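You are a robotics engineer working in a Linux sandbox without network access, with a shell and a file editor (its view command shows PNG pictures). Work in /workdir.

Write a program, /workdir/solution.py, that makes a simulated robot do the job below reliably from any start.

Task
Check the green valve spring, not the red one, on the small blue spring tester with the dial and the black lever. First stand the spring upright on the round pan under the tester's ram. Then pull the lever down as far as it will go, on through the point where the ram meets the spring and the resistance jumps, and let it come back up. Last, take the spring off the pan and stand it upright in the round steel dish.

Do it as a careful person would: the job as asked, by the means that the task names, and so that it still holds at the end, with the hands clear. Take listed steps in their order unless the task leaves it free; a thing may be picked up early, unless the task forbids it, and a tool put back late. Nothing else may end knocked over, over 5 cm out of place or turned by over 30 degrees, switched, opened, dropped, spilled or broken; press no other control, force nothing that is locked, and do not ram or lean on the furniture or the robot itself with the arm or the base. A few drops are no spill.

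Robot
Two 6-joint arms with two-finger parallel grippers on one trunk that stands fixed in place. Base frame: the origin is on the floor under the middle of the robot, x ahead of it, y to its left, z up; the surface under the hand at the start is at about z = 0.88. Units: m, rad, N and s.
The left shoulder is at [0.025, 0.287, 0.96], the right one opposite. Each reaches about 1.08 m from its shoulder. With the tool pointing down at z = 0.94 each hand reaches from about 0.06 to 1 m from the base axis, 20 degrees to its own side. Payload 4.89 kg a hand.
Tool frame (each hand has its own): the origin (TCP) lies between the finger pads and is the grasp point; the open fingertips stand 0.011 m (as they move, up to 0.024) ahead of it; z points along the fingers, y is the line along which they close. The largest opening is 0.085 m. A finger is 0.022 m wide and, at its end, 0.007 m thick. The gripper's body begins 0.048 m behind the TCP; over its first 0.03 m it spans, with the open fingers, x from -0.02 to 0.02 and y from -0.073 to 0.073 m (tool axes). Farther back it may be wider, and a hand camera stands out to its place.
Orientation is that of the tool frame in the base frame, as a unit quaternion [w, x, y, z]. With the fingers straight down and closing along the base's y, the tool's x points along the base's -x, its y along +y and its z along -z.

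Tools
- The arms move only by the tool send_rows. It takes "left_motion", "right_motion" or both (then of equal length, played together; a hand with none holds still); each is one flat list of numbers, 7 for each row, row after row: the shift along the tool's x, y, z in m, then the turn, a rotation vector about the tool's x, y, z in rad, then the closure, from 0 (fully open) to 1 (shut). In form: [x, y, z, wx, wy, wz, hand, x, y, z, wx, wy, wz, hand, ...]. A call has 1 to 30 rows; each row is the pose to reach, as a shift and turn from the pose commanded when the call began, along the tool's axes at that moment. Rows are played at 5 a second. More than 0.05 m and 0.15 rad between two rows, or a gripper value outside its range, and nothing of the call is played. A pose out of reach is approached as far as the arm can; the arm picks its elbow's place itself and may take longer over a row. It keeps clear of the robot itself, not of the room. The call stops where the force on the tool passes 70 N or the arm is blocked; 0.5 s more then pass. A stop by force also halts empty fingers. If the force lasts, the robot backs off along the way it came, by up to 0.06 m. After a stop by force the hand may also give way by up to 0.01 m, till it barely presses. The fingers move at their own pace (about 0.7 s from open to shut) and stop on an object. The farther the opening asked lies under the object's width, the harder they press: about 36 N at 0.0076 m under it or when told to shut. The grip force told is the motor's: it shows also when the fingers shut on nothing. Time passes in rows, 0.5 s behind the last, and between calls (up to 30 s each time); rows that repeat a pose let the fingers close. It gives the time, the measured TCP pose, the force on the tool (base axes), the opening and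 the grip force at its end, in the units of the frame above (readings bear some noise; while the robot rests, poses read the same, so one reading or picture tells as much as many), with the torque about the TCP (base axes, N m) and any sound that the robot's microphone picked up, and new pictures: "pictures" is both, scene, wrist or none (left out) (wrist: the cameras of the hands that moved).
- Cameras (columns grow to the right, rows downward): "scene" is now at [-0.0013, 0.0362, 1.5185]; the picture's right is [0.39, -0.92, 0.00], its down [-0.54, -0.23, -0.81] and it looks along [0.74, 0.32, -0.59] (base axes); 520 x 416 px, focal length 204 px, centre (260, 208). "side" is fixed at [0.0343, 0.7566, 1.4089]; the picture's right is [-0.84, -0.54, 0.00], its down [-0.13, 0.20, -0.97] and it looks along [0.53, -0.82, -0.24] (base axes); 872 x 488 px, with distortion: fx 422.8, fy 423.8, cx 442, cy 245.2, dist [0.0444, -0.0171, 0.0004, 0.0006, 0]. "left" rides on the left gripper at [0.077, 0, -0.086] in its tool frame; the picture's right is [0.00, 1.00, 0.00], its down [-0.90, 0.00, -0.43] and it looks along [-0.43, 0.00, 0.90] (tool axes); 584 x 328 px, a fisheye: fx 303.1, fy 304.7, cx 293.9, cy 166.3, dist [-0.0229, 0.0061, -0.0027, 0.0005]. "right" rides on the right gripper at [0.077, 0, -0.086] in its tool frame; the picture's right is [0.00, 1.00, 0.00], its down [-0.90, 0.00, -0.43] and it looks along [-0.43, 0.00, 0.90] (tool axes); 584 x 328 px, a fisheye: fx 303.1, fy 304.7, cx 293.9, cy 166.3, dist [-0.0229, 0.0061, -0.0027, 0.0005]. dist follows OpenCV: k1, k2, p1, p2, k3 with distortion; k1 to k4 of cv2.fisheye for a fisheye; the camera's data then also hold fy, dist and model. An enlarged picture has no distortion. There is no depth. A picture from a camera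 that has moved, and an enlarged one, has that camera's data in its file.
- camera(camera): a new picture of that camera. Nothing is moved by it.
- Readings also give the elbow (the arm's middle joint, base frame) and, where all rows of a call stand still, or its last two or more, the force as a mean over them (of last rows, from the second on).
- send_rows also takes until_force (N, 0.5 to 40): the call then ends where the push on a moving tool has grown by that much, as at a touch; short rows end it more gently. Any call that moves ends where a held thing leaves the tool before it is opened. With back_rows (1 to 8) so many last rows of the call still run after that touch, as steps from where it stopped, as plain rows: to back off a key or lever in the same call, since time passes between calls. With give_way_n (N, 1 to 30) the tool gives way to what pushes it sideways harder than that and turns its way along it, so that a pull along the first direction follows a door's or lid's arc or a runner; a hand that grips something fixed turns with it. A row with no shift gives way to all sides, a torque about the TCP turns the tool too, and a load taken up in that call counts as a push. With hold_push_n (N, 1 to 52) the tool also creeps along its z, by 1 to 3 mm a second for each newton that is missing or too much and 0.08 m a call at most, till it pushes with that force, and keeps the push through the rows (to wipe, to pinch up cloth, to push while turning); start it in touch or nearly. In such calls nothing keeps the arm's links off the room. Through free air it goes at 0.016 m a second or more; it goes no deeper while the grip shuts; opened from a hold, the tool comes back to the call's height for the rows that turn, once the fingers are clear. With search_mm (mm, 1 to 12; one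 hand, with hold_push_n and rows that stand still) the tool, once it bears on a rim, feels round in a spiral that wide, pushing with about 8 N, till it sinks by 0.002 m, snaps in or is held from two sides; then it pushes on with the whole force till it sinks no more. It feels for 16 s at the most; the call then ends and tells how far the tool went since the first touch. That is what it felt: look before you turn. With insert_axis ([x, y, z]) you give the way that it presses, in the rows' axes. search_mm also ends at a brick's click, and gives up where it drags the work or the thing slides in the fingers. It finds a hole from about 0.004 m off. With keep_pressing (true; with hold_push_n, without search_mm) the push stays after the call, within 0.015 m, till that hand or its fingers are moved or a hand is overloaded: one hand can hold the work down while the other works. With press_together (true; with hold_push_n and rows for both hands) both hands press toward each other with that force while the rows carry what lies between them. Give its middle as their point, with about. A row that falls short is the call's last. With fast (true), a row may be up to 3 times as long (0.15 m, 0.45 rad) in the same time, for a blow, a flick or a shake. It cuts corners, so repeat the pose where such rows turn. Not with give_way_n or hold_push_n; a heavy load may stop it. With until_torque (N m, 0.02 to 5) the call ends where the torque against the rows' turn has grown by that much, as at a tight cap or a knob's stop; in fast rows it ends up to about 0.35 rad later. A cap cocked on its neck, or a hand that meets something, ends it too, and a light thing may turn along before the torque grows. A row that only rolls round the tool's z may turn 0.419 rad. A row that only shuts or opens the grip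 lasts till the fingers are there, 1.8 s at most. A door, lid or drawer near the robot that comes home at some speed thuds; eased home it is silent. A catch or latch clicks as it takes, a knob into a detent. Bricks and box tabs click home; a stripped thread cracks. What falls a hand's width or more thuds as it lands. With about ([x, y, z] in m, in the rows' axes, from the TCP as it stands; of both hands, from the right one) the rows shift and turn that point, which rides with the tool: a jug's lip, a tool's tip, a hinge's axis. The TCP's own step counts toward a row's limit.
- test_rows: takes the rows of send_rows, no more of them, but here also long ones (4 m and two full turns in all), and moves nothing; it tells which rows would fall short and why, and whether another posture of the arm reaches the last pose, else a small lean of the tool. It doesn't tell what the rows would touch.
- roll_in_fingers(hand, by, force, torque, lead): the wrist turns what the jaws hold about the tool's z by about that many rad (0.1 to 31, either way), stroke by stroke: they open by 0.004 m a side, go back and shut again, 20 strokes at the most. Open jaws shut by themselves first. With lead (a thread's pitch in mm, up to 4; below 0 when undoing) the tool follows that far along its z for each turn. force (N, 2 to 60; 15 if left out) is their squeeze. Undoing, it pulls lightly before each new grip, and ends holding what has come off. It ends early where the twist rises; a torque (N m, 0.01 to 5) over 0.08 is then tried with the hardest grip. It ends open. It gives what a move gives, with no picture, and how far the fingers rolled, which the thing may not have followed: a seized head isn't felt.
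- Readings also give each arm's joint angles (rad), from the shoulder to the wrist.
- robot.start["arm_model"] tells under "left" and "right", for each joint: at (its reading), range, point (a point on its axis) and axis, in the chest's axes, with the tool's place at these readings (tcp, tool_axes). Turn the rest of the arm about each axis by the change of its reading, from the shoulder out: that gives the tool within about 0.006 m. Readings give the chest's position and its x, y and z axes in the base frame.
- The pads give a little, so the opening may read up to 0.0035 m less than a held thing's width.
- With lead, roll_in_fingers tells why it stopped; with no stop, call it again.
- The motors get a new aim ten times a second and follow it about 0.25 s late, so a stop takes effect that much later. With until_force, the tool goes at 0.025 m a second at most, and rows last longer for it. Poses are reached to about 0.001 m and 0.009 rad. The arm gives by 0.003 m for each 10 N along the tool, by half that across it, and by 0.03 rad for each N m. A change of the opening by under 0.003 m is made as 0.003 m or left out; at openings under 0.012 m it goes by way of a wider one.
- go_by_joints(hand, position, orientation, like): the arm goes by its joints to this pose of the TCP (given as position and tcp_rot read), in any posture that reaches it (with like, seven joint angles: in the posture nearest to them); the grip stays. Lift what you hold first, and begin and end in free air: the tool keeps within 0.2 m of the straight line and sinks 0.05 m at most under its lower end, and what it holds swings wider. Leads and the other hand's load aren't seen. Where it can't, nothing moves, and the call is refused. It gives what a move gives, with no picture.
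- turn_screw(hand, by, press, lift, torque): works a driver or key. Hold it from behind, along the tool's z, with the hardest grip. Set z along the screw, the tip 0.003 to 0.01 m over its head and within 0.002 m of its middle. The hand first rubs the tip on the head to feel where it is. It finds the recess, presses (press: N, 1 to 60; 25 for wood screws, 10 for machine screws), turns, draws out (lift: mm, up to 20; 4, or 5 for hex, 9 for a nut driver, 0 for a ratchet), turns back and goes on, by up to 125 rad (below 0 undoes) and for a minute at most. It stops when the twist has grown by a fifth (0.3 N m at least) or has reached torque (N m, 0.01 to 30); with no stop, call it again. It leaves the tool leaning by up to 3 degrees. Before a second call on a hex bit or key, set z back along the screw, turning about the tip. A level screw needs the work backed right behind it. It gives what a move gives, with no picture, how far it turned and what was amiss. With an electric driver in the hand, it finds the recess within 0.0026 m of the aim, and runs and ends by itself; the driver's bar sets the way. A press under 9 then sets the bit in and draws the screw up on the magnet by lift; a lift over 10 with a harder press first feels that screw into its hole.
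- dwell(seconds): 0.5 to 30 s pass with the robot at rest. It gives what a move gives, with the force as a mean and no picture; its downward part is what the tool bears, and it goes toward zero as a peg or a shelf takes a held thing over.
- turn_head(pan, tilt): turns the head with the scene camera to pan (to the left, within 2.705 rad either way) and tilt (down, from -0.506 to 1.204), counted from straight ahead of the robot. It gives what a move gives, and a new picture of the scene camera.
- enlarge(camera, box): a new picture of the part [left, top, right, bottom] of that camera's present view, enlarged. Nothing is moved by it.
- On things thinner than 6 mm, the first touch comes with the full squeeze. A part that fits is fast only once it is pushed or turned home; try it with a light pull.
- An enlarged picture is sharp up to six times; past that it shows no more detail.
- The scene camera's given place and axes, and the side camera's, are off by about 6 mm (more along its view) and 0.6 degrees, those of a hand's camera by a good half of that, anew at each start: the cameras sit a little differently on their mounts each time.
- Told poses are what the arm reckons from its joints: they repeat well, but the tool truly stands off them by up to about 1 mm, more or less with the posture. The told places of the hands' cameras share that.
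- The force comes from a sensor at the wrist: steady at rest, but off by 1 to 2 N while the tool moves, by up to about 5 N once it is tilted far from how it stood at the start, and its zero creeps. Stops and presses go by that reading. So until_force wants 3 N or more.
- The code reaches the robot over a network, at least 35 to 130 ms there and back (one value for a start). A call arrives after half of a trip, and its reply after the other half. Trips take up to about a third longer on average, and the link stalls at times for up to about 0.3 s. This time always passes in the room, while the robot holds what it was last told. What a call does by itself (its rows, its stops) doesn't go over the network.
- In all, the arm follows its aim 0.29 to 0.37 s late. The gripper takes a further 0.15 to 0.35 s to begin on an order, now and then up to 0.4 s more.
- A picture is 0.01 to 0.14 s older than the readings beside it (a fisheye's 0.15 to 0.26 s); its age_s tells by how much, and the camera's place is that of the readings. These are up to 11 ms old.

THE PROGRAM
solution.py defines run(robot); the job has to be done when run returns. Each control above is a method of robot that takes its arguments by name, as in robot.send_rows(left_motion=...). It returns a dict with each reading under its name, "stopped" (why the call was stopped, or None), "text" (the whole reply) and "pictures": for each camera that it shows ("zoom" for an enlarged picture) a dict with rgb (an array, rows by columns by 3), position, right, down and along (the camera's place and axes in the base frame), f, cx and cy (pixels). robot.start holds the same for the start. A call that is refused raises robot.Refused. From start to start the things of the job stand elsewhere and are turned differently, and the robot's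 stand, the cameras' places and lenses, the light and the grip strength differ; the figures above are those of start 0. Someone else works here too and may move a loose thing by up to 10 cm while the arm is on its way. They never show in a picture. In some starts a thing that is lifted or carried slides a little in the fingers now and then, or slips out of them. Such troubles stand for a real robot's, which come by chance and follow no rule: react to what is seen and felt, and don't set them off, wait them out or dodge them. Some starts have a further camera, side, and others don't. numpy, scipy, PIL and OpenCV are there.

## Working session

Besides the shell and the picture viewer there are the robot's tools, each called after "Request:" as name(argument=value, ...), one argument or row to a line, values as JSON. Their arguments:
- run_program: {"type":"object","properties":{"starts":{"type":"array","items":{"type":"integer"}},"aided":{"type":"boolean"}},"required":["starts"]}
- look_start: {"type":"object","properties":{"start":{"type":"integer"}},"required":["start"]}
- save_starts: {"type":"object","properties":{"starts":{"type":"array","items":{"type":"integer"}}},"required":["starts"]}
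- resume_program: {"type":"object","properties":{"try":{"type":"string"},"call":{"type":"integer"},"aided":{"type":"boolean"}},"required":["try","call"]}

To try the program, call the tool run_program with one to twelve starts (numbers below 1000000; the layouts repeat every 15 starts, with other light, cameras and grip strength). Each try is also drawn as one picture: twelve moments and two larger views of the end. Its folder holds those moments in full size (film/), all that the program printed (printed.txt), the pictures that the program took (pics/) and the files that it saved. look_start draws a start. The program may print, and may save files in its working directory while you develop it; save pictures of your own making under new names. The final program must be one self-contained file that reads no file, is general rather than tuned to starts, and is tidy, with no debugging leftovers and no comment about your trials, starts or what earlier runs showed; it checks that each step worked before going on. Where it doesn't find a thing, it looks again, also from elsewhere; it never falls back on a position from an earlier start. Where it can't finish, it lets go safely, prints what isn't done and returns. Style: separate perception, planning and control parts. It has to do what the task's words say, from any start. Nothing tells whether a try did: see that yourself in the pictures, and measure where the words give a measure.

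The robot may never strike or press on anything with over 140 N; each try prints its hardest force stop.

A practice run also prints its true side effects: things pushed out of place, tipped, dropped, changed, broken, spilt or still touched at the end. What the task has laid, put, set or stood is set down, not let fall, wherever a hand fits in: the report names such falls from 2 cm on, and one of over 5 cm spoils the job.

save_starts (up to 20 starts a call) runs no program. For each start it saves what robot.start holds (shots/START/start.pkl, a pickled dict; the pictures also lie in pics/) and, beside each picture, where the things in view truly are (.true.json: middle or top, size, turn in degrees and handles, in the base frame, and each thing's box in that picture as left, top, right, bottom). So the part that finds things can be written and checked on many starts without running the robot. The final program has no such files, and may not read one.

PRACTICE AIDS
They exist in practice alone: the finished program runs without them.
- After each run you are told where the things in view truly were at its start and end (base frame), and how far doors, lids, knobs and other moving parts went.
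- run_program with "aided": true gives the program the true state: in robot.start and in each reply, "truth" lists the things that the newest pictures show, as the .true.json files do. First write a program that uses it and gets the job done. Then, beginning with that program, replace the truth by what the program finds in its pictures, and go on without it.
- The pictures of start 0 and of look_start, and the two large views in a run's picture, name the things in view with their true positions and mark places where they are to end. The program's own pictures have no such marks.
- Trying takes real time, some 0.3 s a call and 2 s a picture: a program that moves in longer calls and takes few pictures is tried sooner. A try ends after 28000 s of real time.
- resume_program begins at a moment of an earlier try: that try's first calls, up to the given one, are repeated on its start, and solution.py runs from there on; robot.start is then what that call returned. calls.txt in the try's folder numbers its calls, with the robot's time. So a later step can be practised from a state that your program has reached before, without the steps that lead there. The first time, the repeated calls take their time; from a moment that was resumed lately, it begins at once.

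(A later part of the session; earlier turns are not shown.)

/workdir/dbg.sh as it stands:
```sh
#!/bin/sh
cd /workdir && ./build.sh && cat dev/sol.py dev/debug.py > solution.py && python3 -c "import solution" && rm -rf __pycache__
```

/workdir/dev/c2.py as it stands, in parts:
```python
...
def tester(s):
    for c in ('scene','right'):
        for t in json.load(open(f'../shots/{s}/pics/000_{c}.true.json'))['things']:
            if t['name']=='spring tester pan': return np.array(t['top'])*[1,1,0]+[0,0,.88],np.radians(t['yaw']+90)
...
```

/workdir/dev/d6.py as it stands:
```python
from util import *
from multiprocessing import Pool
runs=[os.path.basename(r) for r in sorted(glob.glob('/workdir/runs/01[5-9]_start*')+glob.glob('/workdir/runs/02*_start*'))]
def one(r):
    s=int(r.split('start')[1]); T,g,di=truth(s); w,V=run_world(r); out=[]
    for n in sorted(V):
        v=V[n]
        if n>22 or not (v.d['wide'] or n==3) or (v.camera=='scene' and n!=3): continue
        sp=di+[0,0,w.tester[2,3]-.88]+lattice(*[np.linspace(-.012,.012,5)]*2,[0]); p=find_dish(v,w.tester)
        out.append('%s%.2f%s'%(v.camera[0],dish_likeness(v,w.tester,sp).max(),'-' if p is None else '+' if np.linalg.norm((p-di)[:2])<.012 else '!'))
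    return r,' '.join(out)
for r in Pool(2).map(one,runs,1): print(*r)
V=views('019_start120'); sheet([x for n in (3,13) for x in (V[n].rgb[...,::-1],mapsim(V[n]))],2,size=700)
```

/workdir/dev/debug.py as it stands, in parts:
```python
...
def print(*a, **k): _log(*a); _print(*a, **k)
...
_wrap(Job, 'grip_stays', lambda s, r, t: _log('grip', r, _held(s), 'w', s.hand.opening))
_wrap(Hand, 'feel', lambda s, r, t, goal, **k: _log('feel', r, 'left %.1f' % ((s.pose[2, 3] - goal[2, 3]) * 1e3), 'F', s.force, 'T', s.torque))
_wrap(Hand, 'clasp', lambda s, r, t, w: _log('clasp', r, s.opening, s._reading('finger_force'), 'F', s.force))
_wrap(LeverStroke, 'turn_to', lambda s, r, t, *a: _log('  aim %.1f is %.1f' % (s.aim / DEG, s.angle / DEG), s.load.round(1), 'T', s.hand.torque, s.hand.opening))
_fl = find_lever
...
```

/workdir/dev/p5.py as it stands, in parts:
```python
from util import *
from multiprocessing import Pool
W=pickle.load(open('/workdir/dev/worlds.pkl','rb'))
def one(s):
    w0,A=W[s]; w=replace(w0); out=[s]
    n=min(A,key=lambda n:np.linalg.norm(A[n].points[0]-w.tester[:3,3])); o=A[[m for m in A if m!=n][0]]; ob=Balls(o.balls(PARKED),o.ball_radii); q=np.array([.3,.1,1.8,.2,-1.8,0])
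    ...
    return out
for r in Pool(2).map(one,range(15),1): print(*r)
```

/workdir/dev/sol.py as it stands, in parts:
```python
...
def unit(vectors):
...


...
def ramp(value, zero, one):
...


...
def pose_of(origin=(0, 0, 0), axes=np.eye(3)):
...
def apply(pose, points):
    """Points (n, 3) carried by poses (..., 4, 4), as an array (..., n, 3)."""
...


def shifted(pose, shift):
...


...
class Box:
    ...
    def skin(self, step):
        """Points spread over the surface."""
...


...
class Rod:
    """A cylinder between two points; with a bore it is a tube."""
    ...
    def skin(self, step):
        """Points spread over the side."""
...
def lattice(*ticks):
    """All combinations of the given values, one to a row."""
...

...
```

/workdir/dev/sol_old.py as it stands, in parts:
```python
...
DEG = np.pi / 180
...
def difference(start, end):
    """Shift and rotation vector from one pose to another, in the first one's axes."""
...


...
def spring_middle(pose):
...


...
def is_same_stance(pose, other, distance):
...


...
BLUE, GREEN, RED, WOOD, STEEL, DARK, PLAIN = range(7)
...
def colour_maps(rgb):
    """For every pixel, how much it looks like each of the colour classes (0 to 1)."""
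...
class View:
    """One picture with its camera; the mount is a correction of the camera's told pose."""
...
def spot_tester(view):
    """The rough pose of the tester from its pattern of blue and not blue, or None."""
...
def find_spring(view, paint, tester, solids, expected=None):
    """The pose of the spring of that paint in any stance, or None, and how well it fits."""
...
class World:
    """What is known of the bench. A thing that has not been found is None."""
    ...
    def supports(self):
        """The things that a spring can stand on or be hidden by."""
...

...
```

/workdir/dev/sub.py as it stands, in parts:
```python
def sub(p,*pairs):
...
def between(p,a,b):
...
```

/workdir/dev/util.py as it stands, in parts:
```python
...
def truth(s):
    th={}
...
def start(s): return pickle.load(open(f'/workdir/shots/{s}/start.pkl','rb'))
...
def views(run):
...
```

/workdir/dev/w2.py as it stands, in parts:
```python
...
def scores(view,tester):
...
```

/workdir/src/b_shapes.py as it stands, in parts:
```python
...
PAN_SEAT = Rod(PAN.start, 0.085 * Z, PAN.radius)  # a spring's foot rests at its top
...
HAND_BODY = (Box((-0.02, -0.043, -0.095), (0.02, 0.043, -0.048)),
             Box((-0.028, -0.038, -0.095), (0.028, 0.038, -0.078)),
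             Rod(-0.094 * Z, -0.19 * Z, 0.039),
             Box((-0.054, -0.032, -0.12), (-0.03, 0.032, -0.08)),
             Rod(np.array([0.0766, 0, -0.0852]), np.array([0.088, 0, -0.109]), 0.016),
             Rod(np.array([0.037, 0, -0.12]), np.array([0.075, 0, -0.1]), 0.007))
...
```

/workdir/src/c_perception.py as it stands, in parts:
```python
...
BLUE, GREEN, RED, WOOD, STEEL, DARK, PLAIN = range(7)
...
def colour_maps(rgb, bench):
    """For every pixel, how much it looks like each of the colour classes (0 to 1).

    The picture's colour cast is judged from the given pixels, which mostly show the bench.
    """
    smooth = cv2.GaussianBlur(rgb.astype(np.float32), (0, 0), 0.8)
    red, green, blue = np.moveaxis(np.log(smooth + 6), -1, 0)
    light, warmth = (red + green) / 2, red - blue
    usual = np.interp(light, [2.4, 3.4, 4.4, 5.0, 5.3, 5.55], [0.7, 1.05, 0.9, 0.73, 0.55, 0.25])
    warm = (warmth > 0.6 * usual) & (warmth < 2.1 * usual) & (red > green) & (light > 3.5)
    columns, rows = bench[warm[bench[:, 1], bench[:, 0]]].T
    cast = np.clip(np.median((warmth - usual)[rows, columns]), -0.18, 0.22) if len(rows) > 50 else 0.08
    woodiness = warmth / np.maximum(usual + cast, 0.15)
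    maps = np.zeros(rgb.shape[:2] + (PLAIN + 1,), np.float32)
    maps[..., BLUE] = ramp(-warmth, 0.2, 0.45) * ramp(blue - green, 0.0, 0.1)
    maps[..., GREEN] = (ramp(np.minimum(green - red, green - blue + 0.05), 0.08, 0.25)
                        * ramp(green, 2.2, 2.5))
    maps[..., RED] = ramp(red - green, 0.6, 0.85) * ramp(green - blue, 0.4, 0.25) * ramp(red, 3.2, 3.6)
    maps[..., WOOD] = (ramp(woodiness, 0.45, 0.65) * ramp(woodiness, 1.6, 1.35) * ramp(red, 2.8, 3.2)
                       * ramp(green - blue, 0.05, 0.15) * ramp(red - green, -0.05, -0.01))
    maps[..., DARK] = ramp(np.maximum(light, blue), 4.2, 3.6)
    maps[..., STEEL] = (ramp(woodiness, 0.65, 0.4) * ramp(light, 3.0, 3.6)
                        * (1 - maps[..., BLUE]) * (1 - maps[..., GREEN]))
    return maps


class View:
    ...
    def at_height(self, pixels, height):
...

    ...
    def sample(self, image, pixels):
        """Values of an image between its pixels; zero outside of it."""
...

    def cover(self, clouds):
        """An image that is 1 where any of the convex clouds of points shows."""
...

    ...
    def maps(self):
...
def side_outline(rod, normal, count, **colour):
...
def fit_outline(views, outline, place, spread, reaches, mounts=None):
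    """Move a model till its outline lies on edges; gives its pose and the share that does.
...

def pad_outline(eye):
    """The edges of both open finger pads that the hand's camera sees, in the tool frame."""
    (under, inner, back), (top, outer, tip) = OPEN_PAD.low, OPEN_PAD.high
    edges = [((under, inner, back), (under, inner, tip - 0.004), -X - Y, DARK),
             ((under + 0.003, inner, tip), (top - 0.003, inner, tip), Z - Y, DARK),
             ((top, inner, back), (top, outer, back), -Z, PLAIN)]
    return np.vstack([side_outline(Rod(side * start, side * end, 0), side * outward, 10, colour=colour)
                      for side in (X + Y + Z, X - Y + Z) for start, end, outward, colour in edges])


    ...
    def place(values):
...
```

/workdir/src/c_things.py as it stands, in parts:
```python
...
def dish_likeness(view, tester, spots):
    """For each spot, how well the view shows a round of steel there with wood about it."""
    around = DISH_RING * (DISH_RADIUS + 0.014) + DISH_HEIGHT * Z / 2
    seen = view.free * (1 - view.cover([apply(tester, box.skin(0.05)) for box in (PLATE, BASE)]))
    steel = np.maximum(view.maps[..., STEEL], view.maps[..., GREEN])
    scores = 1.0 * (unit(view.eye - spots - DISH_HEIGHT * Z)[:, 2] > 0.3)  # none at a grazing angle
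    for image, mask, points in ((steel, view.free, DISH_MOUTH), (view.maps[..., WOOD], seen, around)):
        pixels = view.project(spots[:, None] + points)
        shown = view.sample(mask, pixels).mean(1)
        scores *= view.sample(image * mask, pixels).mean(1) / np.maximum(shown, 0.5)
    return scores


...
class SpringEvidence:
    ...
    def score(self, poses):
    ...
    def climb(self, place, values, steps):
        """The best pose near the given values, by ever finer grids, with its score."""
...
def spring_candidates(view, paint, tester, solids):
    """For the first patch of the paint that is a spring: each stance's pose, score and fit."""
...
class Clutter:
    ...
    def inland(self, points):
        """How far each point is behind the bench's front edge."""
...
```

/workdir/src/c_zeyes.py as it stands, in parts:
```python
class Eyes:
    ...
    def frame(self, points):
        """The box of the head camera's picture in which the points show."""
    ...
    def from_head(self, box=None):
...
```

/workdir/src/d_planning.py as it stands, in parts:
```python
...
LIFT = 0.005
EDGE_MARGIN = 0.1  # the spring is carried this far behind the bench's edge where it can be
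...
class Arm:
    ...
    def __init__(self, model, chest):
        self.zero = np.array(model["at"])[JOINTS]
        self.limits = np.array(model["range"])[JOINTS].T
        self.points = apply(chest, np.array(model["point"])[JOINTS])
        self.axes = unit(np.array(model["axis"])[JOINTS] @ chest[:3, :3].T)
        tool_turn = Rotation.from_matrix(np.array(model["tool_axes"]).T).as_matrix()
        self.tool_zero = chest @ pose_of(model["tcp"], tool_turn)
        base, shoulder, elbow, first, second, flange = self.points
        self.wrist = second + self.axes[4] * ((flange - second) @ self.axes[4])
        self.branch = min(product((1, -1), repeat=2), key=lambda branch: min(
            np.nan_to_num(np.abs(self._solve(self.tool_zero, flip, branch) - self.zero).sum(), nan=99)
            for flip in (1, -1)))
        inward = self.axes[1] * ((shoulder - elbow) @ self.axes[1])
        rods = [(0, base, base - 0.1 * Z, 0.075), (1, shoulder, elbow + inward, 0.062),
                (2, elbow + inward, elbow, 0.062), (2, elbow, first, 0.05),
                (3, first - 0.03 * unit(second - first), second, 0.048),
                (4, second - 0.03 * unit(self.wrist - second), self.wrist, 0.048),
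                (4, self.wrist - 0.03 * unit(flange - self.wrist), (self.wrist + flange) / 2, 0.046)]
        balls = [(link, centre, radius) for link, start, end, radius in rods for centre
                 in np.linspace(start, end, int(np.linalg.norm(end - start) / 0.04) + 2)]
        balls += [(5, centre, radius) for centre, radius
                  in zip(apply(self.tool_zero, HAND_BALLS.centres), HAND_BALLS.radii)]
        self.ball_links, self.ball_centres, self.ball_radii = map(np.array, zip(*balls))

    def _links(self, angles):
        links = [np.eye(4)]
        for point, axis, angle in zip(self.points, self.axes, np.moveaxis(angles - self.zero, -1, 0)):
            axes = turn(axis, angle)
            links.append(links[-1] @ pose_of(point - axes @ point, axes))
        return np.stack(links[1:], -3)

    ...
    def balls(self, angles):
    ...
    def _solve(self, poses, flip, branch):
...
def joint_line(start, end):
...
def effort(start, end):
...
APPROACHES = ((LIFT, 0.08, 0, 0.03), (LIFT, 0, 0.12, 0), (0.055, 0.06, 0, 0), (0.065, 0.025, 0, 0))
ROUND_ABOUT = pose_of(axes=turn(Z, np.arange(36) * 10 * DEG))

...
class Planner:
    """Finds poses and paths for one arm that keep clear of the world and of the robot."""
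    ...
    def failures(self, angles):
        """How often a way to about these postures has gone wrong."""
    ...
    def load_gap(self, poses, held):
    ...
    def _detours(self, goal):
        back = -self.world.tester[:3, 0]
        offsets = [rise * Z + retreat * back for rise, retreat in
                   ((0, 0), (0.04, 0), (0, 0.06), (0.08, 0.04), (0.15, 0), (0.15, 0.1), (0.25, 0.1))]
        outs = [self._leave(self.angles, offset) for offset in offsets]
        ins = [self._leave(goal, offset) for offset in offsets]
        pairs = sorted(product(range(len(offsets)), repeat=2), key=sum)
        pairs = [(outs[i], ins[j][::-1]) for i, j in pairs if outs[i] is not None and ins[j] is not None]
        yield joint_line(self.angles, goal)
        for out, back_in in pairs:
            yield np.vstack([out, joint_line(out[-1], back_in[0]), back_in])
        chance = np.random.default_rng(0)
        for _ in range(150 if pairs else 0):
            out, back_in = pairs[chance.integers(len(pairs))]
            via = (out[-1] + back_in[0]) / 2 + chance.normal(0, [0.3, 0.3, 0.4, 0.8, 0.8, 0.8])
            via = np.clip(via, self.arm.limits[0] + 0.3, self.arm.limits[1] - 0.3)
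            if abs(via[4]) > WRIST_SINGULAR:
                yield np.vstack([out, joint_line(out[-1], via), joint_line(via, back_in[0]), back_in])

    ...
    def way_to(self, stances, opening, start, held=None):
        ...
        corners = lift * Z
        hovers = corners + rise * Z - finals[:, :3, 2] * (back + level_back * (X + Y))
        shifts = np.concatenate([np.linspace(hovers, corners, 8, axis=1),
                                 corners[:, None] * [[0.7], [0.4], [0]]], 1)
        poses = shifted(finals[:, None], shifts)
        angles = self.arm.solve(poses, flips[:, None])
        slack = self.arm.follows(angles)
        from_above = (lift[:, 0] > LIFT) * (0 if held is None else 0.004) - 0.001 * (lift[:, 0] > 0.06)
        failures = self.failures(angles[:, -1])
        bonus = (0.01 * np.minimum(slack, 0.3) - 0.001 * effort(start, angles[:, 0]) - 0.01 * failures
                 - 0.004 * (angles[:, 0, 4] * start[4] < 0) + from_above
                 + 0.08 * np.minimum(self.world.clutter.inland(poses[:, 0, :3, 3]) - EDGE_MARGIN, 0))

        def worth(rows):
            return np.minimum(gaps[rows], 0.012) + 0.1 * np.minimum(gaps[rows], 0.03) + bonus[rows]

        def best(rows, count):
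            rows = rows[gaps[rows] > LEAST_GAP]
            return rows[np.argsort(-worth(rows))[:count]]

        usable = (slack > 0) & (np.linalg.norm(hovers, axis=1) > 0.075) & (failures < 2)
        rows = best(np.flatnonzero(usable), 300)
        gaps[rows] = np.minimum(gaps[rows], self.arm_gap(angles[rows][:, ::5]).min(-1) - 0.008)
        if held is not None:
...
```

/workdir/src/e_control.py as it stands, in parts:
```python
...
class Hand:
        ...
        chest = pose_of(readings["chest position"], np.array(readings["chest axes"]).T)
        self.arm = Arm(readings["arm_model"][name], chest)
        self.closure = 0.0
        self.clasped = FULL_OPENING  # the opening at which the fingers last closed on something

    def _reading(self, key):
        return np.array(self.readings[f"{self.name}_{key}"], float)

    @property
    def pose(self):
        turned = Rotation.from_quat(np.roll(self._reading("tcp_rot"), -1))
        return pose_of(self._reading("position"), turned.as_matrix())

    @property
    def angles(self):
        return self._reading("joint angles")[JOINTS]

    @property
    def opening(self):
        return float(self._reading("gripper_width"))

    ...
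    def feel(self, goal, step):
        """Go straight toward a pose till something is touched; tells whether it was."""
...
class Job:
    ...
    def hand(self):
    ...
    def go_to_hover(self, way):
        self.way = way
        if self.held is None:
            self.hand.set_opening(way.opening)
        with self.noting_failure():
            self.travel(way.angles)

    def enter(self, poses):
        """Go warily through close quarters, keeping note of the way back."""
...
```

```bash
cd /workdir/dev; python3 d6.py | cut -c5- | paste - - ; sed -n '/^def fit_hand_mount/,$p' ../src/c_perception.py; cat s6.py s7.py
```

```text
start13 s0.88+ r0.00- r0.88- r0.93+ r0.72+	start3 s0.89+ r0.04- r0.50- r1.00+ r0.86+
start5 s0.60+ l0.06- l0.69- l0.90+ l0.60-	start6 s0.89+ r0.22- r0.55- r1.00+ r0.44-
start7 s0.87+ r0.00- r0.42- r1.00+ r0.85+	start8 s0.66+ r0.07- r0.71- r0.72+ r0.71-
start10 s0.81+ r0.02- r0.83- r0.81+ r0.68+	start11 s0.87+ r0.00- r0.88- r0.95+ r0.71+
start12 s0.93+ r0.00- r0.46- r1.00+ r0.91-	start14 s0.88+ r0.00- r0.76- r0.94+ r0.76+
start15 s0.91+ l0.11- l0.95+ l0.97+ l0.79-	start16 s0.87+ r0.00- r0.93- r0.97+ r0.80+
start17 s0.98+ r0.20- r0.84- r0.99+ r0.94+	start19 s1.00+ r0.15- r0.73- r0.98+ r0.99+
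start9 s0.92+ r0.11- r0.91- r0.67+	start11 s0.90+ r0.00- r0.87- r0.93+ r0.71+
start16 s0.88+ r0.00- r0.93- r0.96+ r0.81+	start17 s0.97+ r0.19- r0.94- r1.00+ r0.95+
start100 s0.83+ r0.04- r0.87- r0.91+ r0.75+	start101 s0.86+ r0.00- r0.85- r0.88+ r0.78+
start102 s0.90+ r0.02- r0.56- r1.00+ r0.93+	start103 s0.88+ r0.00- r0.88- r0.95+ r0.72+
start104 s0.92+ r0.00- r0.88- r0.87- r0.65+	start105 s0.87+ l0.15- l1.00+ l0.97+ l0.80-
start106 s0.88+ r0.13- r0.87+ r0.98+ r0.78+	start107 s0.98+ r0.11- r0.96- r1.00+ r0.94+
start108 s0.89+ r0.00- r0.06- r0.98+ r0.90-	start109 s1.00+ r0.08- r0.66- r0.95+ r0.93-
start110 s0.64+ l0.02- l0.51- l0.96+ l0.50-	start111 s0.88+ r0.00- r0.29- r1.00+ r0.20-
start100 s0.84+ r0.05- r0.88+ r0.93+ r0.69+	start111 s0.88+ r0.00- r0.33- r1.00+ r0.21-
start112 s0.89+ r0.07- r0.19- r1.00+ r0.88+	start113 s0.72+ r0.04- r0.71+ r0.66- r0.74+
start114 s0.92+ r0.00- r0.09- r0.90- r0.68-	start115 s0.76+ r0.03- r0.83- r0.87+ r0.79+
start116 s0.85+ r0.00- r0.86- r0.94+ r0.71+	start117 s0.89+ r0.02- r0.67- r1.00+ r0.87+
start118 s0.90+ r0.00- r0.87- r0.96+ r0.72+	start119 s0.94+ r0.00- r0.71- r0.97+ r0.76+
start120 s0.89+ l0.04- l0.99+ l0.98+ l0.88+	start126 s0.88+ r0.00- r0.65- r1.00+ r0.49-
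def fit_hand_mount(views):
    """How a hand's camera is shifted on its mount, from its views of the open fingers."""
    view, tool = copy(views[-1]), views[-1].tool
    view.rgb, view.tool = np.max([each.rgb for each in views], axis=0), None
    view.remount(np.zeros(6))

    def silhouette(eye):
        return pad_outline(eye)[pad_outline(eye)[:, 9] == DARK]

    rough, _ = fit_outline([view], silhouette, lambda shift: tool @ pose_of(shift), [0.01] * 3,
                           [0.011, 0.008, 0.005, 0.003, 0.002, 0.001])
    pose, quality = fit_outline([view], pad_outline, lambda shift: rough @ pose_of(shift), [0.003] * 3,
                                [0.002, 0.0012, 0.0006, 0.0004])
    return np.append((tool - pose)[:3, 3] @ view.told[:3, :3], np.zeros(3)), quality


# ---- The tester -----------------------------------------------------------------------

def ram_outline(eye):
    return np.vstack([end_outline(circle_outline(centre, Z, RAM_FOOT.radius, 32), outward, eye)
                      for centre, outward in ((RAM_FOOT.end, Z), (RAM_FOOT.start, -Z))])


def tester_outline(eye):
    plate = np.array([PLATE.low, PLATE.high])
    corners = np.array([[plate[i, 0], plate[j, 1], 0] for i, j in ((0, 0), (0, 1), (1, 1), (1, 0))])
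    pieces = [box_outline(BASE, CASTING_FILLET, eye, 8, colour=BLUE),
              box_outline(HEAD, CASTING_FILLET, eye, 8, colour=BLUE),
              circle_outline(DIAL.end, DIAL.end - DIAL.start, DIAL_FACE_RADIUS, 24),
              circle_outline(PAN.end, Z, PAN.radius, 32), ram_outline(eye)]
    for start, end in zip(corners, np.roll(corners, -1, axis=0)):
        outward = unit(np.cross(Z, end - start))
        pieces.append(side_outline(Rod(start, end, 0), outward, 8, colour=WOOD, inside=False))
    return unhidden(np.vstack(pieces), TESTER_BODY + TESTER_LEVER, eye)


def spot_tester(view):
    """The rough pose of the tester from its pattern of blue and not blue, or None."""
    blue = cv2.GaussianBlur(view.maps[..., BLUE], (0, 0), 0.7)
    white = view.maps[..., STEEL] * (1 - view.maps[..., DARK])
    top, front = BASE.high[2], BASE.low[0]
    groups = [(blue, [(x, y, top) for x in (-0.05, -0.02, 0.01, 0.04) for y in (-0.053, 0.053)]
               + [(front, y, z) for y in (-0.05, 0.05) for z in (0.025, 0.055)]),
              (blue, [(HEAD.low[0], y, z) for y in (-0.015, 0.015) for z in (0.232, 0.25, 0.268)]),
              (white, [DIAL.end + (0, y, z) for y in (-0.014, 0.014) for z in (-0.01, 0.008)]),
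              (white, [PAN.end + (x, y, 0) for x in (-0.02, 0) for y in (-0.018, 0.018)]),
              (1 - blue, [(x, y, 0) for x in (-0.075, -0.03) for y in (-0.11, -0.08, 0.08, 0.11)]
               + [(-0.08, y, 0) for y in (-0.04, 0.04)] + [(0, 0, 0.175)]
               + [(x, y, z) for x, z in ((0, 0.23), (0.05, 0.28)) for y in (-0.06, 0.06)])]
    seeds = lattice(np.arange(-0.4, 1.3, 0.008), np.arange(-1.2, 1.2, 0.008),
                    BENCH_HEIGHT + np.linspace(-0.06, 0.06, 7))
    near_blue = cv2.dilate(blue, np.ones((5, 5)))
    for image, point in ((near_blue, 0.25 * Z), (white, PAN.end),
                         (cv2.dilate(near_blue, np.ones((15, 15))), PAN.end)):
        seeds = seeds[view.sample(image, view.project(seeds + point)) > 0.5]
    best, best_score = None, 0.7
    for swing in np.arange(-70, 71, 7) * DEG if len(seeds) else ():
        poses = pose_of(seeds, turn(Z, np.arctan2(seeds[:, 1], seeds[:, 0]) + swing))
        shares = [view.sample(image, view.project(apply(poses, points))).mean(-1)
                  for image, points in groups]
        scores = np.prod(shares, axis=0) ** 0.4 - 0.5 * np.abs(seeds[:, 2] - BENCH_HEIGHT)
        if scores.max() > best_score:
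            best, best_score = poses[scores.argmax()], scores.max()
    return best


def fit_tester(views, guess, reaches, mounts=None):
    """The tester's pose and how well it fits; this can calibrate the cameras too."""
    def place(values):
        return guess @ pose_of(values[:3], turn(Z, values[3]))
    return fit_outline(views, tester_outline, place, [0.03, 0.03, 0.03, 0.3], reaches, mounts)


from util import *
from multiprocessing import Pool
LY={'014_start5':143,'011_start3':33,'011_start5':120,'016_start16':101,'016_start17':48,'016_start11':88}
TR={'016_start16':[(101,(0.606,-0.114))],'016_start17':[(48,(0.555,-0.168)),(61,(0.475,-0.110))],'016_start11':[(88,(.730,.079))]}
def one(run):
    out=[]; V=views(run)
    for n,v in V.items():
        d=v.d
        if d['held'] is not None or d['tester'] is None or not np.any(d['mount']): continue
        if run=='016_start11' and n>104: continue
        if run in('016_start16','016_start17') and n>LY[run]+50: continue
        w=World(d['tester'],dish=d['dish']); t=time.time(); c=spring_candidates(v,GREEN,w.tester,w.supports())
        tr=greens(v)+[np.array([*p,.898]) for k,p in TR.get(run,[]) if n>=k][-1:]
        out.append(dict(run=run,n=n,cam=v.camera,wide=d['wide'],c=c,truth=tr,lying=n>=LY.get(run,1e9),t=time.time()-t))
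    return out
runs=sorted(os.path.basename(os.path.dirname(f)) for f in glob.glob('/workdir/runs/*/views.pkl'))
runs=[r for r in runs if r[:3] not in('012','013') and (len(sys.argv)<2 or r in LY)]
out=sum(Pool(2).map(one,runs,1),[])
pickle.dump(out,open('cands.pkl','wb')); print(len(out),np.mean([o['t'] for o in out]))
from util import *
D=pickle.load(open('cands.pkl','rb'))
HEAD={'014_start5':[(0,0)],'016_start16':[(0,-86)],'016_start17':[(0,93),(61,-41)],'016_start11':[(0,12)]}
def right(o,c):
    p=c[0]
    if o['lying']!=(abs(p[2,2])<.5) or p[2,2]<-.5: return False
    h=[h for k,h in HEAD.get(o['run'],[]) if o['n']>=k]
    return not(o['lying'] and h) or abs(wrap(np.arctan2(p[1,2],p[0,2])-h[-1]*DEG))<.3
for p,up,dn in product((.25,.5),(1.15,1.3,1.45),(.85,.7)):
    bad=[o for o in D if o['c'] and not right(o,max(o['c'],key=lambda c:c[2]*(c[1]+.1)**p*np.interp(c[0][2,2],[-1,0,1],[dn,1,up])))]
    print(p,up,dn,'wrong upright',sum(not o['lying'] for o in bad),'wrong lying',sum(o['lying'] for o in bad))
L=lambda c:c[2]*(c[1]+.1)**.5*np.interp(c[0][2,2],[-1,0,1],[.85,1,1.3])
for o in D:
    if not o['c']: continue
    good=[L(c) for c in o['c'] if right(o,c)]; bad=[L(c) for c in o['c'] if not right(o,c)]
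    r=max(good,default=0)/max(bad,default=.01)
    b=max([c for c in o['c'] if right(o,c)] or o['c'],key=L); err=min([(apply(b[0],[.017*Z])[0]-t)*1e3 for t in o['truth']],key=np.linalg.norm,default=np.zeros(3))
    w=max([c for c in o['c'] if not right(o,c)] or o['c'],key=L)
    if r<1.1 or np.linalg.norm(err[:2])>7: print(o['run'],o['n'],o['cam'],'W'*o['wide'],'L'*o['lying'],'%.2f'%r,err.round(1),[(round(c[0][2,2]),round(c[1],2),round(float(c[2]),2)) for c in (b,w)])
```

```bash
cd /workdir/dev; cat > t9.py <<'E'
from util import *
import sol_old
from multiprocessing import Pool
S=sorted(int(os.path.basename(p)) for p in glob.glob('/workdir/shots/*'))
def one(s):
    d=start(s); T,g,di=truth(s); v=View(d['pictures']['scene'],'scene'); t=time.time(); p=spot_tester(v)
    return s,None if p is None else (round(np.linalg.norm((p-T)[:3,3])*1e3),round(np.linalg.norm(difference(p,T)[1])/DEG))
R=Pool(2).map(one,S); print([r for r in R if r[1] is None or r[1][0]>35 or r[1][1]>15]); print(np.percentile([r[1] for r in R if r[1]],[50,90,100],axis=0))
# springs: old against new colour maps on stored hand views
def cmp(run):
    out=[]
    for n,v in views(run).items():
        d=v.d
        if d['held'] is not None or d['tester'] is None or not np.any(d['mount']) or v.camera=='scene': continue
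        old=sol_old.colour_maps(v.rgb)
        if np.abs(old-v.maps).mean()<.0005: out.append((run,n,'same')); continue
        w=World(d['tester'],dish=d['dish']); a,qa=find_spring(v,GREEN,w.tester,w.supports()); v.__dict__['maps']=old; b,qb=find_spring(v,GREEN,w.tester,w.supports())
        ok=(a is None)==(b is None) and (a is None or is_same_stance(a,b,.002))
        out.append((run,n,'ok' if ok else [None if x is None else (spring_middle(x).round(3),round(x[2,2])) for x in (a,b)]))
    return out
runs=[os.path.basename(r) for r in sorted(glob.glob('/workdir/runs/01[7-9]_start*'))]
R=sum(Pool(2).map(cmp,runs,1),[]); print(len(R),sum(r[2]=='same' for r in R)); [print(r) for r in R if r[2] not in('ok','same')]
E
time python3 t9.py
```

```text
[(203, (38, 4))]
[[14.  3.]
 [27.  4.]
 [38. 10.]]
395 292
real	4m27.011s
user	8m32.001s
sys	0m5.807s
```

```bash
cd /workdir; cat build.sh; python3 -m pyflakes dev/sol.py 2>&1 | head -3; awk 'length>100' dev/sol.py | wc -l; awk 'length>100{print FILENAME":"FNR": "$0}' src/*.py; python3 - <<'E'
import ast,re,collections
s=open('/workdir/dev/sol.py').read(); t=ast.parse(s)
words=collections.Counter(re.findall(r'[A-Za-z_]\w*',s))
names=set()
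for n in ast.walk(t):
    if isinstance(n,(ast.FunctionDef,ast.ClassDef)): names.add(n.name)
    if isinstance(n,ast.Name) and isinstance(n.ctx,ast.Store): names.add(n.id)
    if isinstance(n,ast.Attribute) and isinstance(n.ctx,ast.Store): names.add(n.attr)
    if isinstance(n,ast.alias): names.add(n.asname or n.name)
print([n for n in names if words[n]<2])
for f in ast.walk(t):
    if isinstance(f,ast.FunctionDef):
        st={n.id for n in ast.walk(f) if isinstance(n,ast.Name) and isinstance(n.ctx,ast.Store)}|{a.arg for a in f.args.args}
        ld={n.id for n in ast.walk(f) if isinstance(n,ast.Name) and isinstance(n.ctx,ast.Load)}
        u=st-ld-{'_','self'}
        if u: print(f.name,u)
at={n.attr for n in ast.walk(t) if isinstance(n,ast.Attribute) and isinstance(n.ctx,ast.Load)}
print([f.name for c in t.body if isinstance(c,ast.ClassDef) for f in c.body if isinstance(f,ast.FunctionDef) and f.name not in at and f.name!='__init__'])
E
```

```text
#!/bin/sh
cat src/a_*.py src/b_*.py src/c_*.py $(ls src/d_*.py src/e_*.py src/f_*.py 2>/dev/null) > dev/sol.py
python3.13: No module named pyflakes
35
src/b_shapes.py:91:     points = np.vstack([box.skin(0.013) for box in fingers] + [part.skin(0.018) for part in HAND_BODY])
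src/c_perception.py:26:     cast = np.clip(np.median((warmth - usual)[rows, columns]), -0.18, 0.22) if len(rows) > 50 else 0.08
src/c_perception.py:32:     maps[..., RED] = ramp(red - green, 0.6, 0.85) * ramp(green - blue, 0.4, 0.25) * ramp(red, 3.2, 3.6)
src/c_perception.py:33:     maps[..., WOOD] = (ramp(woodiness, 0.45, 0.65) * ramp(woodiness, 1.6, 1.35) * ramp(red, 2.8, 3.2)
src/c_perception.py:260:     return np.vstack([side_outline(Rod(side * start, side * end, 0), side * outward, 10, colour=colour)
src/c_perception.py:275:     pose, quality = fit_outline([view], pad_outline, lambda shift: rough @ pose_of(shift), [0.003] * 3,
src/c_things.py:25:     for image, mask, points in ((steel, view.free, DISH_MOUTH), (view.maps[..., WOOD], seen, around)):
src/c_things.py:51:     return poses[scores.argmax(), :3, 3] if scores.max() > (0.45 if known is None else 0.33) else None
src/c_things.py:57:     shown, wood = (view.sample(view.free * image, pixels).mean() for image in (1, view.maps[..., WOOD]))
src/c_things.py:168:         middles = [view.at_height(blob, tester[2, 3] + lift + 0.022) for lift in (0, PAN_SEAT.end[2])]
src/c_things.py:176:             starts = np.array([(*(middle[:2] + offset), *way) for offset in offsets for way in stance])
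src/c_things.py:178:             fits.append(evidence.climb(place, starts[evidence.score(place(starts)).argmax()], steps))
src/c_things.py:223:     return max(spring_candidates(view, paint, tester, solids), key=likelihood, default=(None, 0))[:2]
src/c_things.py:228:     pose, quality = fit_outline([view], spring_outline, lambda change: shifted(expected, [*change, 0]),
src/c_things.py:268:         guesses.append(evidence.climb(place, starts[scores.argmax()], [0.002, 0.002, 0.002, 0.06])[0])
src/c_things.py:271:                         [0.003, 0.003, 0.003, 0.08], [0.003, 0.002, 0.001, 0.0007]) for guess in guesses]
src/c_things.py:299:             bare = (view.maps[..., WOOD] > 0.5) | (cv2.dilate(view.cover(known), np.ones((7, 7))) > 0)
src/c_things.py:307:         breadth = ndimage.maximum_filter(ndimage.distance_transform_edt(taken[..., 0]), 5) * self.CELL
src/c_things.py:310:         footprints = cv2.morphologyEx(taken[..., 0].astype(np.uint8), cv2.MORPH_CLOSE, np.ones((5, 5)))
src/c_zeyes.py:41:         return self.from_head(self.frame(apply(tester, lattice([-0.38, 0.12], [-0.48, 0.48], [0, 0.15]))))
src/d_planning.py:38:             np.nan_to_num(np.abs(self._solve(self.tool_zero, flip, branch) - self.zero).sum(), nan=99)
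src/d_planning.py:45:                 (4, self.wrist - 0.03 * unit(flange - self.wrist), (self.wrist + flange) / 2, 0.046)]
src/d_planning.py:54:         for point, axis, angle in zip(self.points, self.axes, np.moveaxis(angles - self.zero, -1, 0)):
src/d_planning.py:195:         for inner, outer, spare in ((links <= 2, links == 5, 0.018), (links <= 1, links >= 3, 0.033)):
src/d_planning.py:196:             spans = np.linalg.norm(centres[..., inner, None, :] - centres[..., None, outer, :], axis=-1)
src/d_planning.py:204:         return gap if self.held is None else np.minimum(gap, self.load_gap(poses, self.held) + 0.005)
src/d_planning.py:218:                    ((0, 0), (0.04, 0), (0, 0.06), (0.08, 0.04), (0.15, 0), (0.15, 0.1), (0.25, 0.1))]
src/d_planning.py:222:         pairs = [(outs[i], ins[j][::-1]) for i, j in pairs if outs[i] is not None and ins[j] is not None]
src/d_planning.py:232:                 yield np.vstack([out, joint_line(out[-1], via), joint_line(via, back_in[0]), back_in])
src/d_planning.py:296:         from_above = (lift[:, 0] > LIFT) * (0 if held is None else 0.004) - 0.001 * (lift[:, 0] > 0.06)
src/d_planning.py:298:         bonus = (0.01 * np.minimum(slack, 0.3) - 0.001 * effort(start, angles[:, 0]) - 0.01 * failures
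src/d_planning.py:300:                  + 0.08 * np.minimum(self.world.clutter.inland(poses[:, 0, :3, 3]) - EDGE_MARGIN, 0))
src/e_control.py:170:         return Planner(self.world, self.hand.arm, self.hand.angles, self.hands[1].balls(), self.held,
src/e_control.py:421:         self.enter([corner, shifted(final, 0.02 * Z)] if (corner - final)[2, 3] > 0.02 else [corner])
src/e_control.py:488:             if self.held is not None and self.hand.feel(shifted(self.hand.pose, -0.09 * Z), step=0.003):
['run']
pad_outline {'eye'}
['torque']
```

```bash
cd /workdir; cp -r src /tmp/src_019b; python3 - <<'E'
import sys; sys.path.insert(0,'dev')
from sub import *
sub('src/b_shapes.py',('''    points = np.vstack([box.skin(0.013) for box in fingers] + [part.skin(0.018) for part in HAND_BODY])
''','''    points = np.vstack([box.skin(0.013) for box in fingers]
                       + [part.skin(0.018) for part in HAND_BODY])
'''))
sub('src/c_perception.py',
('''    columns, rows = bench[warm[bench[:, 1], bench[:, 0]]].T
    cast = np.clip(np.median((warmth - usual)[rows, columns]), -0.18, 0.22) if len(rows) > 50 else 0.08
''','''    columns, rows = bench.T
    excess = (warmth - usual)[rows, columns][warm[rows, columns]]
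    cast = np.clip(np.median(excess), -0.18, 0.22) if len(excess) > 50 else 0.08
'''),
('''    maps[..., RED] = ramp(red - green, 0.6, 0.85) * ramp(green - blue, 0.4, 0.25) * ramp(red, 3.2, 3.6)
    maps[..., WOOD] = (ramp(woodiness, 0.45, 0.65) * ramp(woodiness, 1.6, 1.35) * ramp(red, 2.8, 3.2)
                       * ramp(green - blue, 0.05, 0.15) * ramp(red - green, -0.05, -0.01))
''','''    maps[..., RED] = (ramp(red - green, 0.6, 0.85) * ramp(green - blue, 0.4, 0.25)
                      * ramp(red, 3.2, 3.6))
    maps[..., WOOD] = (ramp(woodiness, 0.45, 0.65) * ramp(woodiness, 1.6, 1.35)
                       * ramp(green - blue, 0.05, 0.15) * ramp(red - green, -0.05, -0.01)
                       * ramp(red, 2.8, 3.2))
'''),
('def pad_outline(eye):','def pad_outline():'),
('''    return np.vstack([side_outline(Rod(side * start, side * end, 0), side * outward, 10, colour=colour)
                      for side in (X + Y + Z, X - Y + Z) for start, end, outward, colour in edges])
''','''    return np.vstack([side_outline(Rod(side * start, side * end, 0), side * out, 10, colour=colour)
                      for side in (X + Y + Z, X - Y + Z) for start, end, out, colour in edges])
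'''),
(between('src/c_perception.py','''
    def silhouette(eye):''','    return np.append((tool - pose)'),
'''    edges = pad_outline()
    silhouette = edges[edges[:, 9] == DARK]
    rough, _ = fit_outline([view], lambda eye: silhouette, lambda shift: tool @ pose_of(shift),
                           [0.01] * 3, [0.011, 0.008, 0.005, 0.003, 0.002, 0.001])
    pose, quality = fit_outline([view], lambda eye: edges, lambda shift: rough @ pose_of(shift),
                                [0.003] * 3, [0.002, 0.0012, 0.0006, 0.0004])
'''))
sub('src/c_things.py',
('''    steel = np.maximum(view.maps[..., STEEL], view.maps[..., GREEN])
''','''    steel, wood = np.maximum(view.maps[..., STEEL], view.maps[..., GREEN]), view.maps[..., WOOD]
'''),
('(view.maps[..., WOOD], seen, around)','(wood, seen, around)'),
('''    return poses[scores.argmax(), :3, 3] if scores.max() > (0.45 if known is None else 0.33) else None
''','''    needed = 0.45 if known is None else 0.33
    return poses[scores.argmax(), :3, 3] if scores.max() > needed else None
'''),
('''    shown, wood = (view.sample(view.free * image, pixels).mean() for image in (1, view.maps[..., WOOD]))
''','''    shown = view.sample(view.free, pixels).mean()
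    wood = view.sample(view.free * view.maps[..., WOOD], pixels).mean()
'''),
('''        middles = [view.at_height(blob, tester[2, 3] + lift + 0.022) for lift in (0, PAN_SEAT.end[2])]
''','''        middles = [view.at_height(blob, tester[2, 3] + support + 0.022)
                   for support in (0, PAN_SEAT.end[2])]
'''),
('''            starts = np.array([(*(middle[:2] + offset), *way) for offset in offsets for way in stance])
            steps = [0.005, 0.005, 0.15 * (len(stance) > 1), 0]
            fits.append(evidence.climb(place, starts[evidence.score(place(starts)).argmax()], steps))
''','''            starts = np.array([(*spot, *way) for spot in middle[:2] + offsets for way in stance])
            start = starts[evidence.score(place(starts)).argmax()]
            fits.append(evidence.climb(place, start, [0.005, 0.005, 0.15 * (len(stance) > 1), 0]))
'''),
('''    return max(spring_candidates(view, paint, tester, solids), key=likelihood, default=(None, 0))[:2]
''','''    candidates = spring_candidates(view, paint, tester, solids)
    return max(candidates, key=likelihood, default=(None, 0))[:2]
'''),
('''lambda change: shifted(expected, [*change, 0]),''','''lambda by: shifted(expected, [*by, 0]),'''),
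('''        guesses.append(evidence.climb(place, starts[scores.argmax()], [0.002, 0.002, 0.002, 0.06])[0])
        scores[np.abs(starts - starts[scores.argmax()]) @ [1, 0, 1, 0.03] < 0.012] = -np.inf
''','''        start = starts[scores.argmax()]
        guesses.append(evidence.climb(place, start, [0.002, 0.002, 0.002, 0.06])[0])
        scores[np.abs(starts - start) @ [1, 0, 1, 0.03] < 0.012] = -np.inf
'''),
('''[0.003, 0.002, 0.001, 0.0007]) for guess in guesses]''','''[0.003, 0.002, 0.001, 0.0007])
            for guess in guesses]'''),
('''            bare = (view.maps[..., WOOD] > 0.5) | (cv2.dilate(view.cover(known), np.ones((7, 7))) > 0)
''','''            see_through = cv2.dilate(view.cover(known), np.ones((7, 7))) > 0
            bare = (view.maps[..., WOOD] > 0.5) | see_through
'''),
('''        breadth = ndimage.maximum_filter(ndimage.distance_transform_edt(taken[..., 0]), 5) * self.CELL
        taken &= ticks[2] < 4 * breadth[..., None]  # nothing tall stands on a sliver
''','''        breadth = ndimage.maximum_filter(ndimage.distance_transform_edt(taken[..., 0]), 5)
        taken &= ticks[2] < 4 * self.CELL * breadth[..., None]  # nothing tall stands on a sliver
'''),
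('''        footprints = cv2.morphologyEx(taken[..., 0].astype(np.uint8), cv2.MORPH_CLOSE, np.ones((5, 5)))
''','''        footprints = cv2.morphologyEx(np.uint8(taken[..., 0]), cv2.MORPH_CLOSE, np.ones((5, 5)))
'''))
sub('src/c_zeyes.py',('''        return self.from_head(self.frame(apply(tester, lattice([-0.38, 0.12], [-0.48, 0.48], [0, 0.15]))))
''','''        corners = apply(tester, lattice([-0.38, 0.12], [-0.48, 0.48], [0, 0.15]))
        return self.from_head(self.frame(corners))
'''))
sub('src/d_planning.py',
('''        self.branch = min(product((1, -1), repeat=2), key=lambda branch: min(
            np.nan_to_num(np.abs(self._solve(self.tool_zero, flip, branch) - self.zero).sum(), nan=99)
            for flip in (1, -1)))
''','''        self.branch = min(product((1, -1), repeat=2), key=lambda branch: min(
            np.nan_to_num(effort(self.zero, self._solve(self.tool_zero, flip, branch)), nan=99)
            for flip in (1, -1)))
'''),
('''        base, shoulder, elbow, first, second, flange = self.points
        self.wrist = second + self.axes[4] * ((flange - second) @ self.axes[4])
''','''        base, shoulder, elbow, first, second, flange = self.points
        self.wrist = wrist = second + self.axes[4] * ((flange - second) @ self.axes[4])
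'''),
('''                (4, second - 0.03 * unit(self.wrist - second), self.wrist, 0.048),
                (4, self.wrist - 0.03 * unit(flange - self.wrist), (self.wrist + flange) / 2, 0.046)]
''','''                (4, second - 0.03 * unit(wrist - second), wrist, 0.048),
                (4, wrist - 0.03 * unit(flange - wrist), (wrist + flange) / 2, 0.046)]
'''),
('''        links = [np.eye(4)]
        for point, axis, angle in zip(self.points, self.axes, np.moveaxis(angles - self.zero, -1, 0)):
''','''        links, turns = [np.eye(4)], np.moveaxis(angles - self.zero, -1, 0)
        for point, axis, angle in zip(self.points, self.axes, turns):
'''),
('''        for inner, outer, spare in ((links <= 2, links == 5, 0.018), (links <= 1, links >= 3, 0.033)):
            spans = np.linalg.norm(centres[..., inner, None, :] - centres[..., None, outer, :], axis=-1)
            gaps.append((spans - radii[inner, None] - radii[outer]).min(-1) - spare)
''','''        for inner, outer, spare in ((links <= 2, links == 5, 0.018),
                                    (links <= 1, links >= 3, 0.033)):
            offsets = centres[..., inner, None, :] - centres[..., None, outer, :]
            spans = np.linalg.norm(offsets, axis=-1) - radii[inner, None] - radii[outer]
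            gaps.append(spans.min(-1) - spare)
'''),
('''        return gap if self.held is None else np.minimum(gap, self.load_gap(poses, self.held) + 0.005)
''','''        if self.held is None:
            return gap
        return np.minimum(gap, self.load_gap(poses, self.held) + 0.005)
'''),
('''        offsets = [rise * Z + retreat * back for rise, retreat in
                   ((0, 0), (0.04, 0), (0, 0.06), (0.08, 0.04), (0.15, 0), (0.15, 0.1), (0.25, 0.1))]
''','''        offsets = [rise * Z + retreat * back for rise, retreat in DETOURS]
'''),
('''ROUND_ABOUT = ''','''# First and last legs of a path round things: up, and back from the tester.
DETOURS = ((0, 0), (0.04, 0), (0, 0.06), (0.08, 0.04), (0.15, 0), (0.15, 0.1), (0.25, 0.1))
ROUND_ABOUT = '''),
('''        pairs = [(outs[i], ins[j][::-1]) for i, j in pairs if outs[i] is not None and ins[j] is not None]
''','''        pairs = [(outs[i], ins[j][::-1]) for i, j in pairs
                 if outs[i] is not None and ins[j] is not None]
'''),
('''                yield np.vstack([out, joint_line(out[-1], via), joint_line(via, back_in[0]), back_in])
''','''                legs = joint_line(out[-1], via), joint_line(via, back_in[0])
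                yield np.vstack([out, *legs, back_in])
'''),
(between('src/d_planning.py','        from_above = (lift','\n        def worth(rows)'),
'''        failures = self.failures(angles[:, -1])
        from_above, extra_high = lift[:, 0] > LIFT, lift[:, 0] > 0.06
        flips_wrist = angles[:, 0, 4] * start[4] < 0
        near_edge = np.maximum(EDGE_MARGIN - self.world.clutter.inland(poses[:, 0, :3, 3]), 0)
        bonus = (0.01 * np.minimum(slack, 0.3) + 0.004 * from_above * (held is not None)
                 - 0.001 * effort(start, angles[:, 0]) - 0.004 * flips_wrist - 0.001 * extra_high
                 - 0.01 * failures - 0.08 * near_edge)
'''))
sub('src/e_control.py',
('''        return Planner(self.world, self.hand.arm, self.hand.angles, self.hands[1].balls(), self.held,
                       self.failed[self.hand.name])
''','''        return Planner(self.world, self.hand.arm, self.hand.angles, self.hands[1].balls(),
                       self.held, self.failed[self.hand.name])
'''),
('''        self.enter([corner, shifted(final, 0.02 * Z)] if (corner - final)[2, 3] > 0.02 else [corner])
''','''        just_above = shifted(final, 0.02 * Z)
        self.enter([corner, just_above] if corner[2, 3] > just_above[2, 3] else [corner])
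'''),
('''            if self.held is not None and self.hand.feel(shifted(self.hand.pose, -0.09 * Z), step=0.003):
''','''            below = shifted(self.hand.pose, -0.09 * Z)
            if self.held is not None and self.hand.feel(below, step=0.003):
'''),
('''    @property
    def torque(self):
        return self._reading("torque")

''',''))
s=open('dev/debug.py').read().replace("s.torque","s._reading('torque')").replace("s.hand.torque","s.hand._reading('torque')"); open('dev/debug.py','w').write(s)
E
./dbg.sh; awk 'length>100{print FILENAME":"FNR": "$0}' src/*.py; cd dev; python3 p5.py | head -8; python3 d3.py | head -4
```

```text
0 (True, 21) (array([-0.13, -0.78, -0.61]), 36) (True, 7, 13, 20)
1 (True, 21) (array([-0.13,  0.78, -0.61]), 35) (True, 7, 13, 20)
2 (True, 21) (array([-0.13,  0.79, -0.61]), 35) (True, 7, 13, 20)
3 (True, 20) (array([-0.13,  0.78, -0.61]), 33) (True, 7, 13, 20)
4 (True, 20) (array([-0.12,  0.79, -0.61]), 33) (True, 7, 13, 20)
5 (True, 21) (array([-0.13, -0.78, -0.61]), 36) (True, 7, 12, 20)
6 (True, 15) (array([ 0.77,  0.62, -0.14]), 28) (True, 6, 12, 20)
7 (True, 18) (array([-0.13,  0.78, -0.61]), 33) (True, 7, 13, 20)
('015_start13', True, array([-0.7, -0.7]))
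('015_start3', True, array([-0.8, -1. ]))
('015_start5', True, array([-1.7, -0.9]))
('015_start6', True, array([ 1.3, -2.6]))
```

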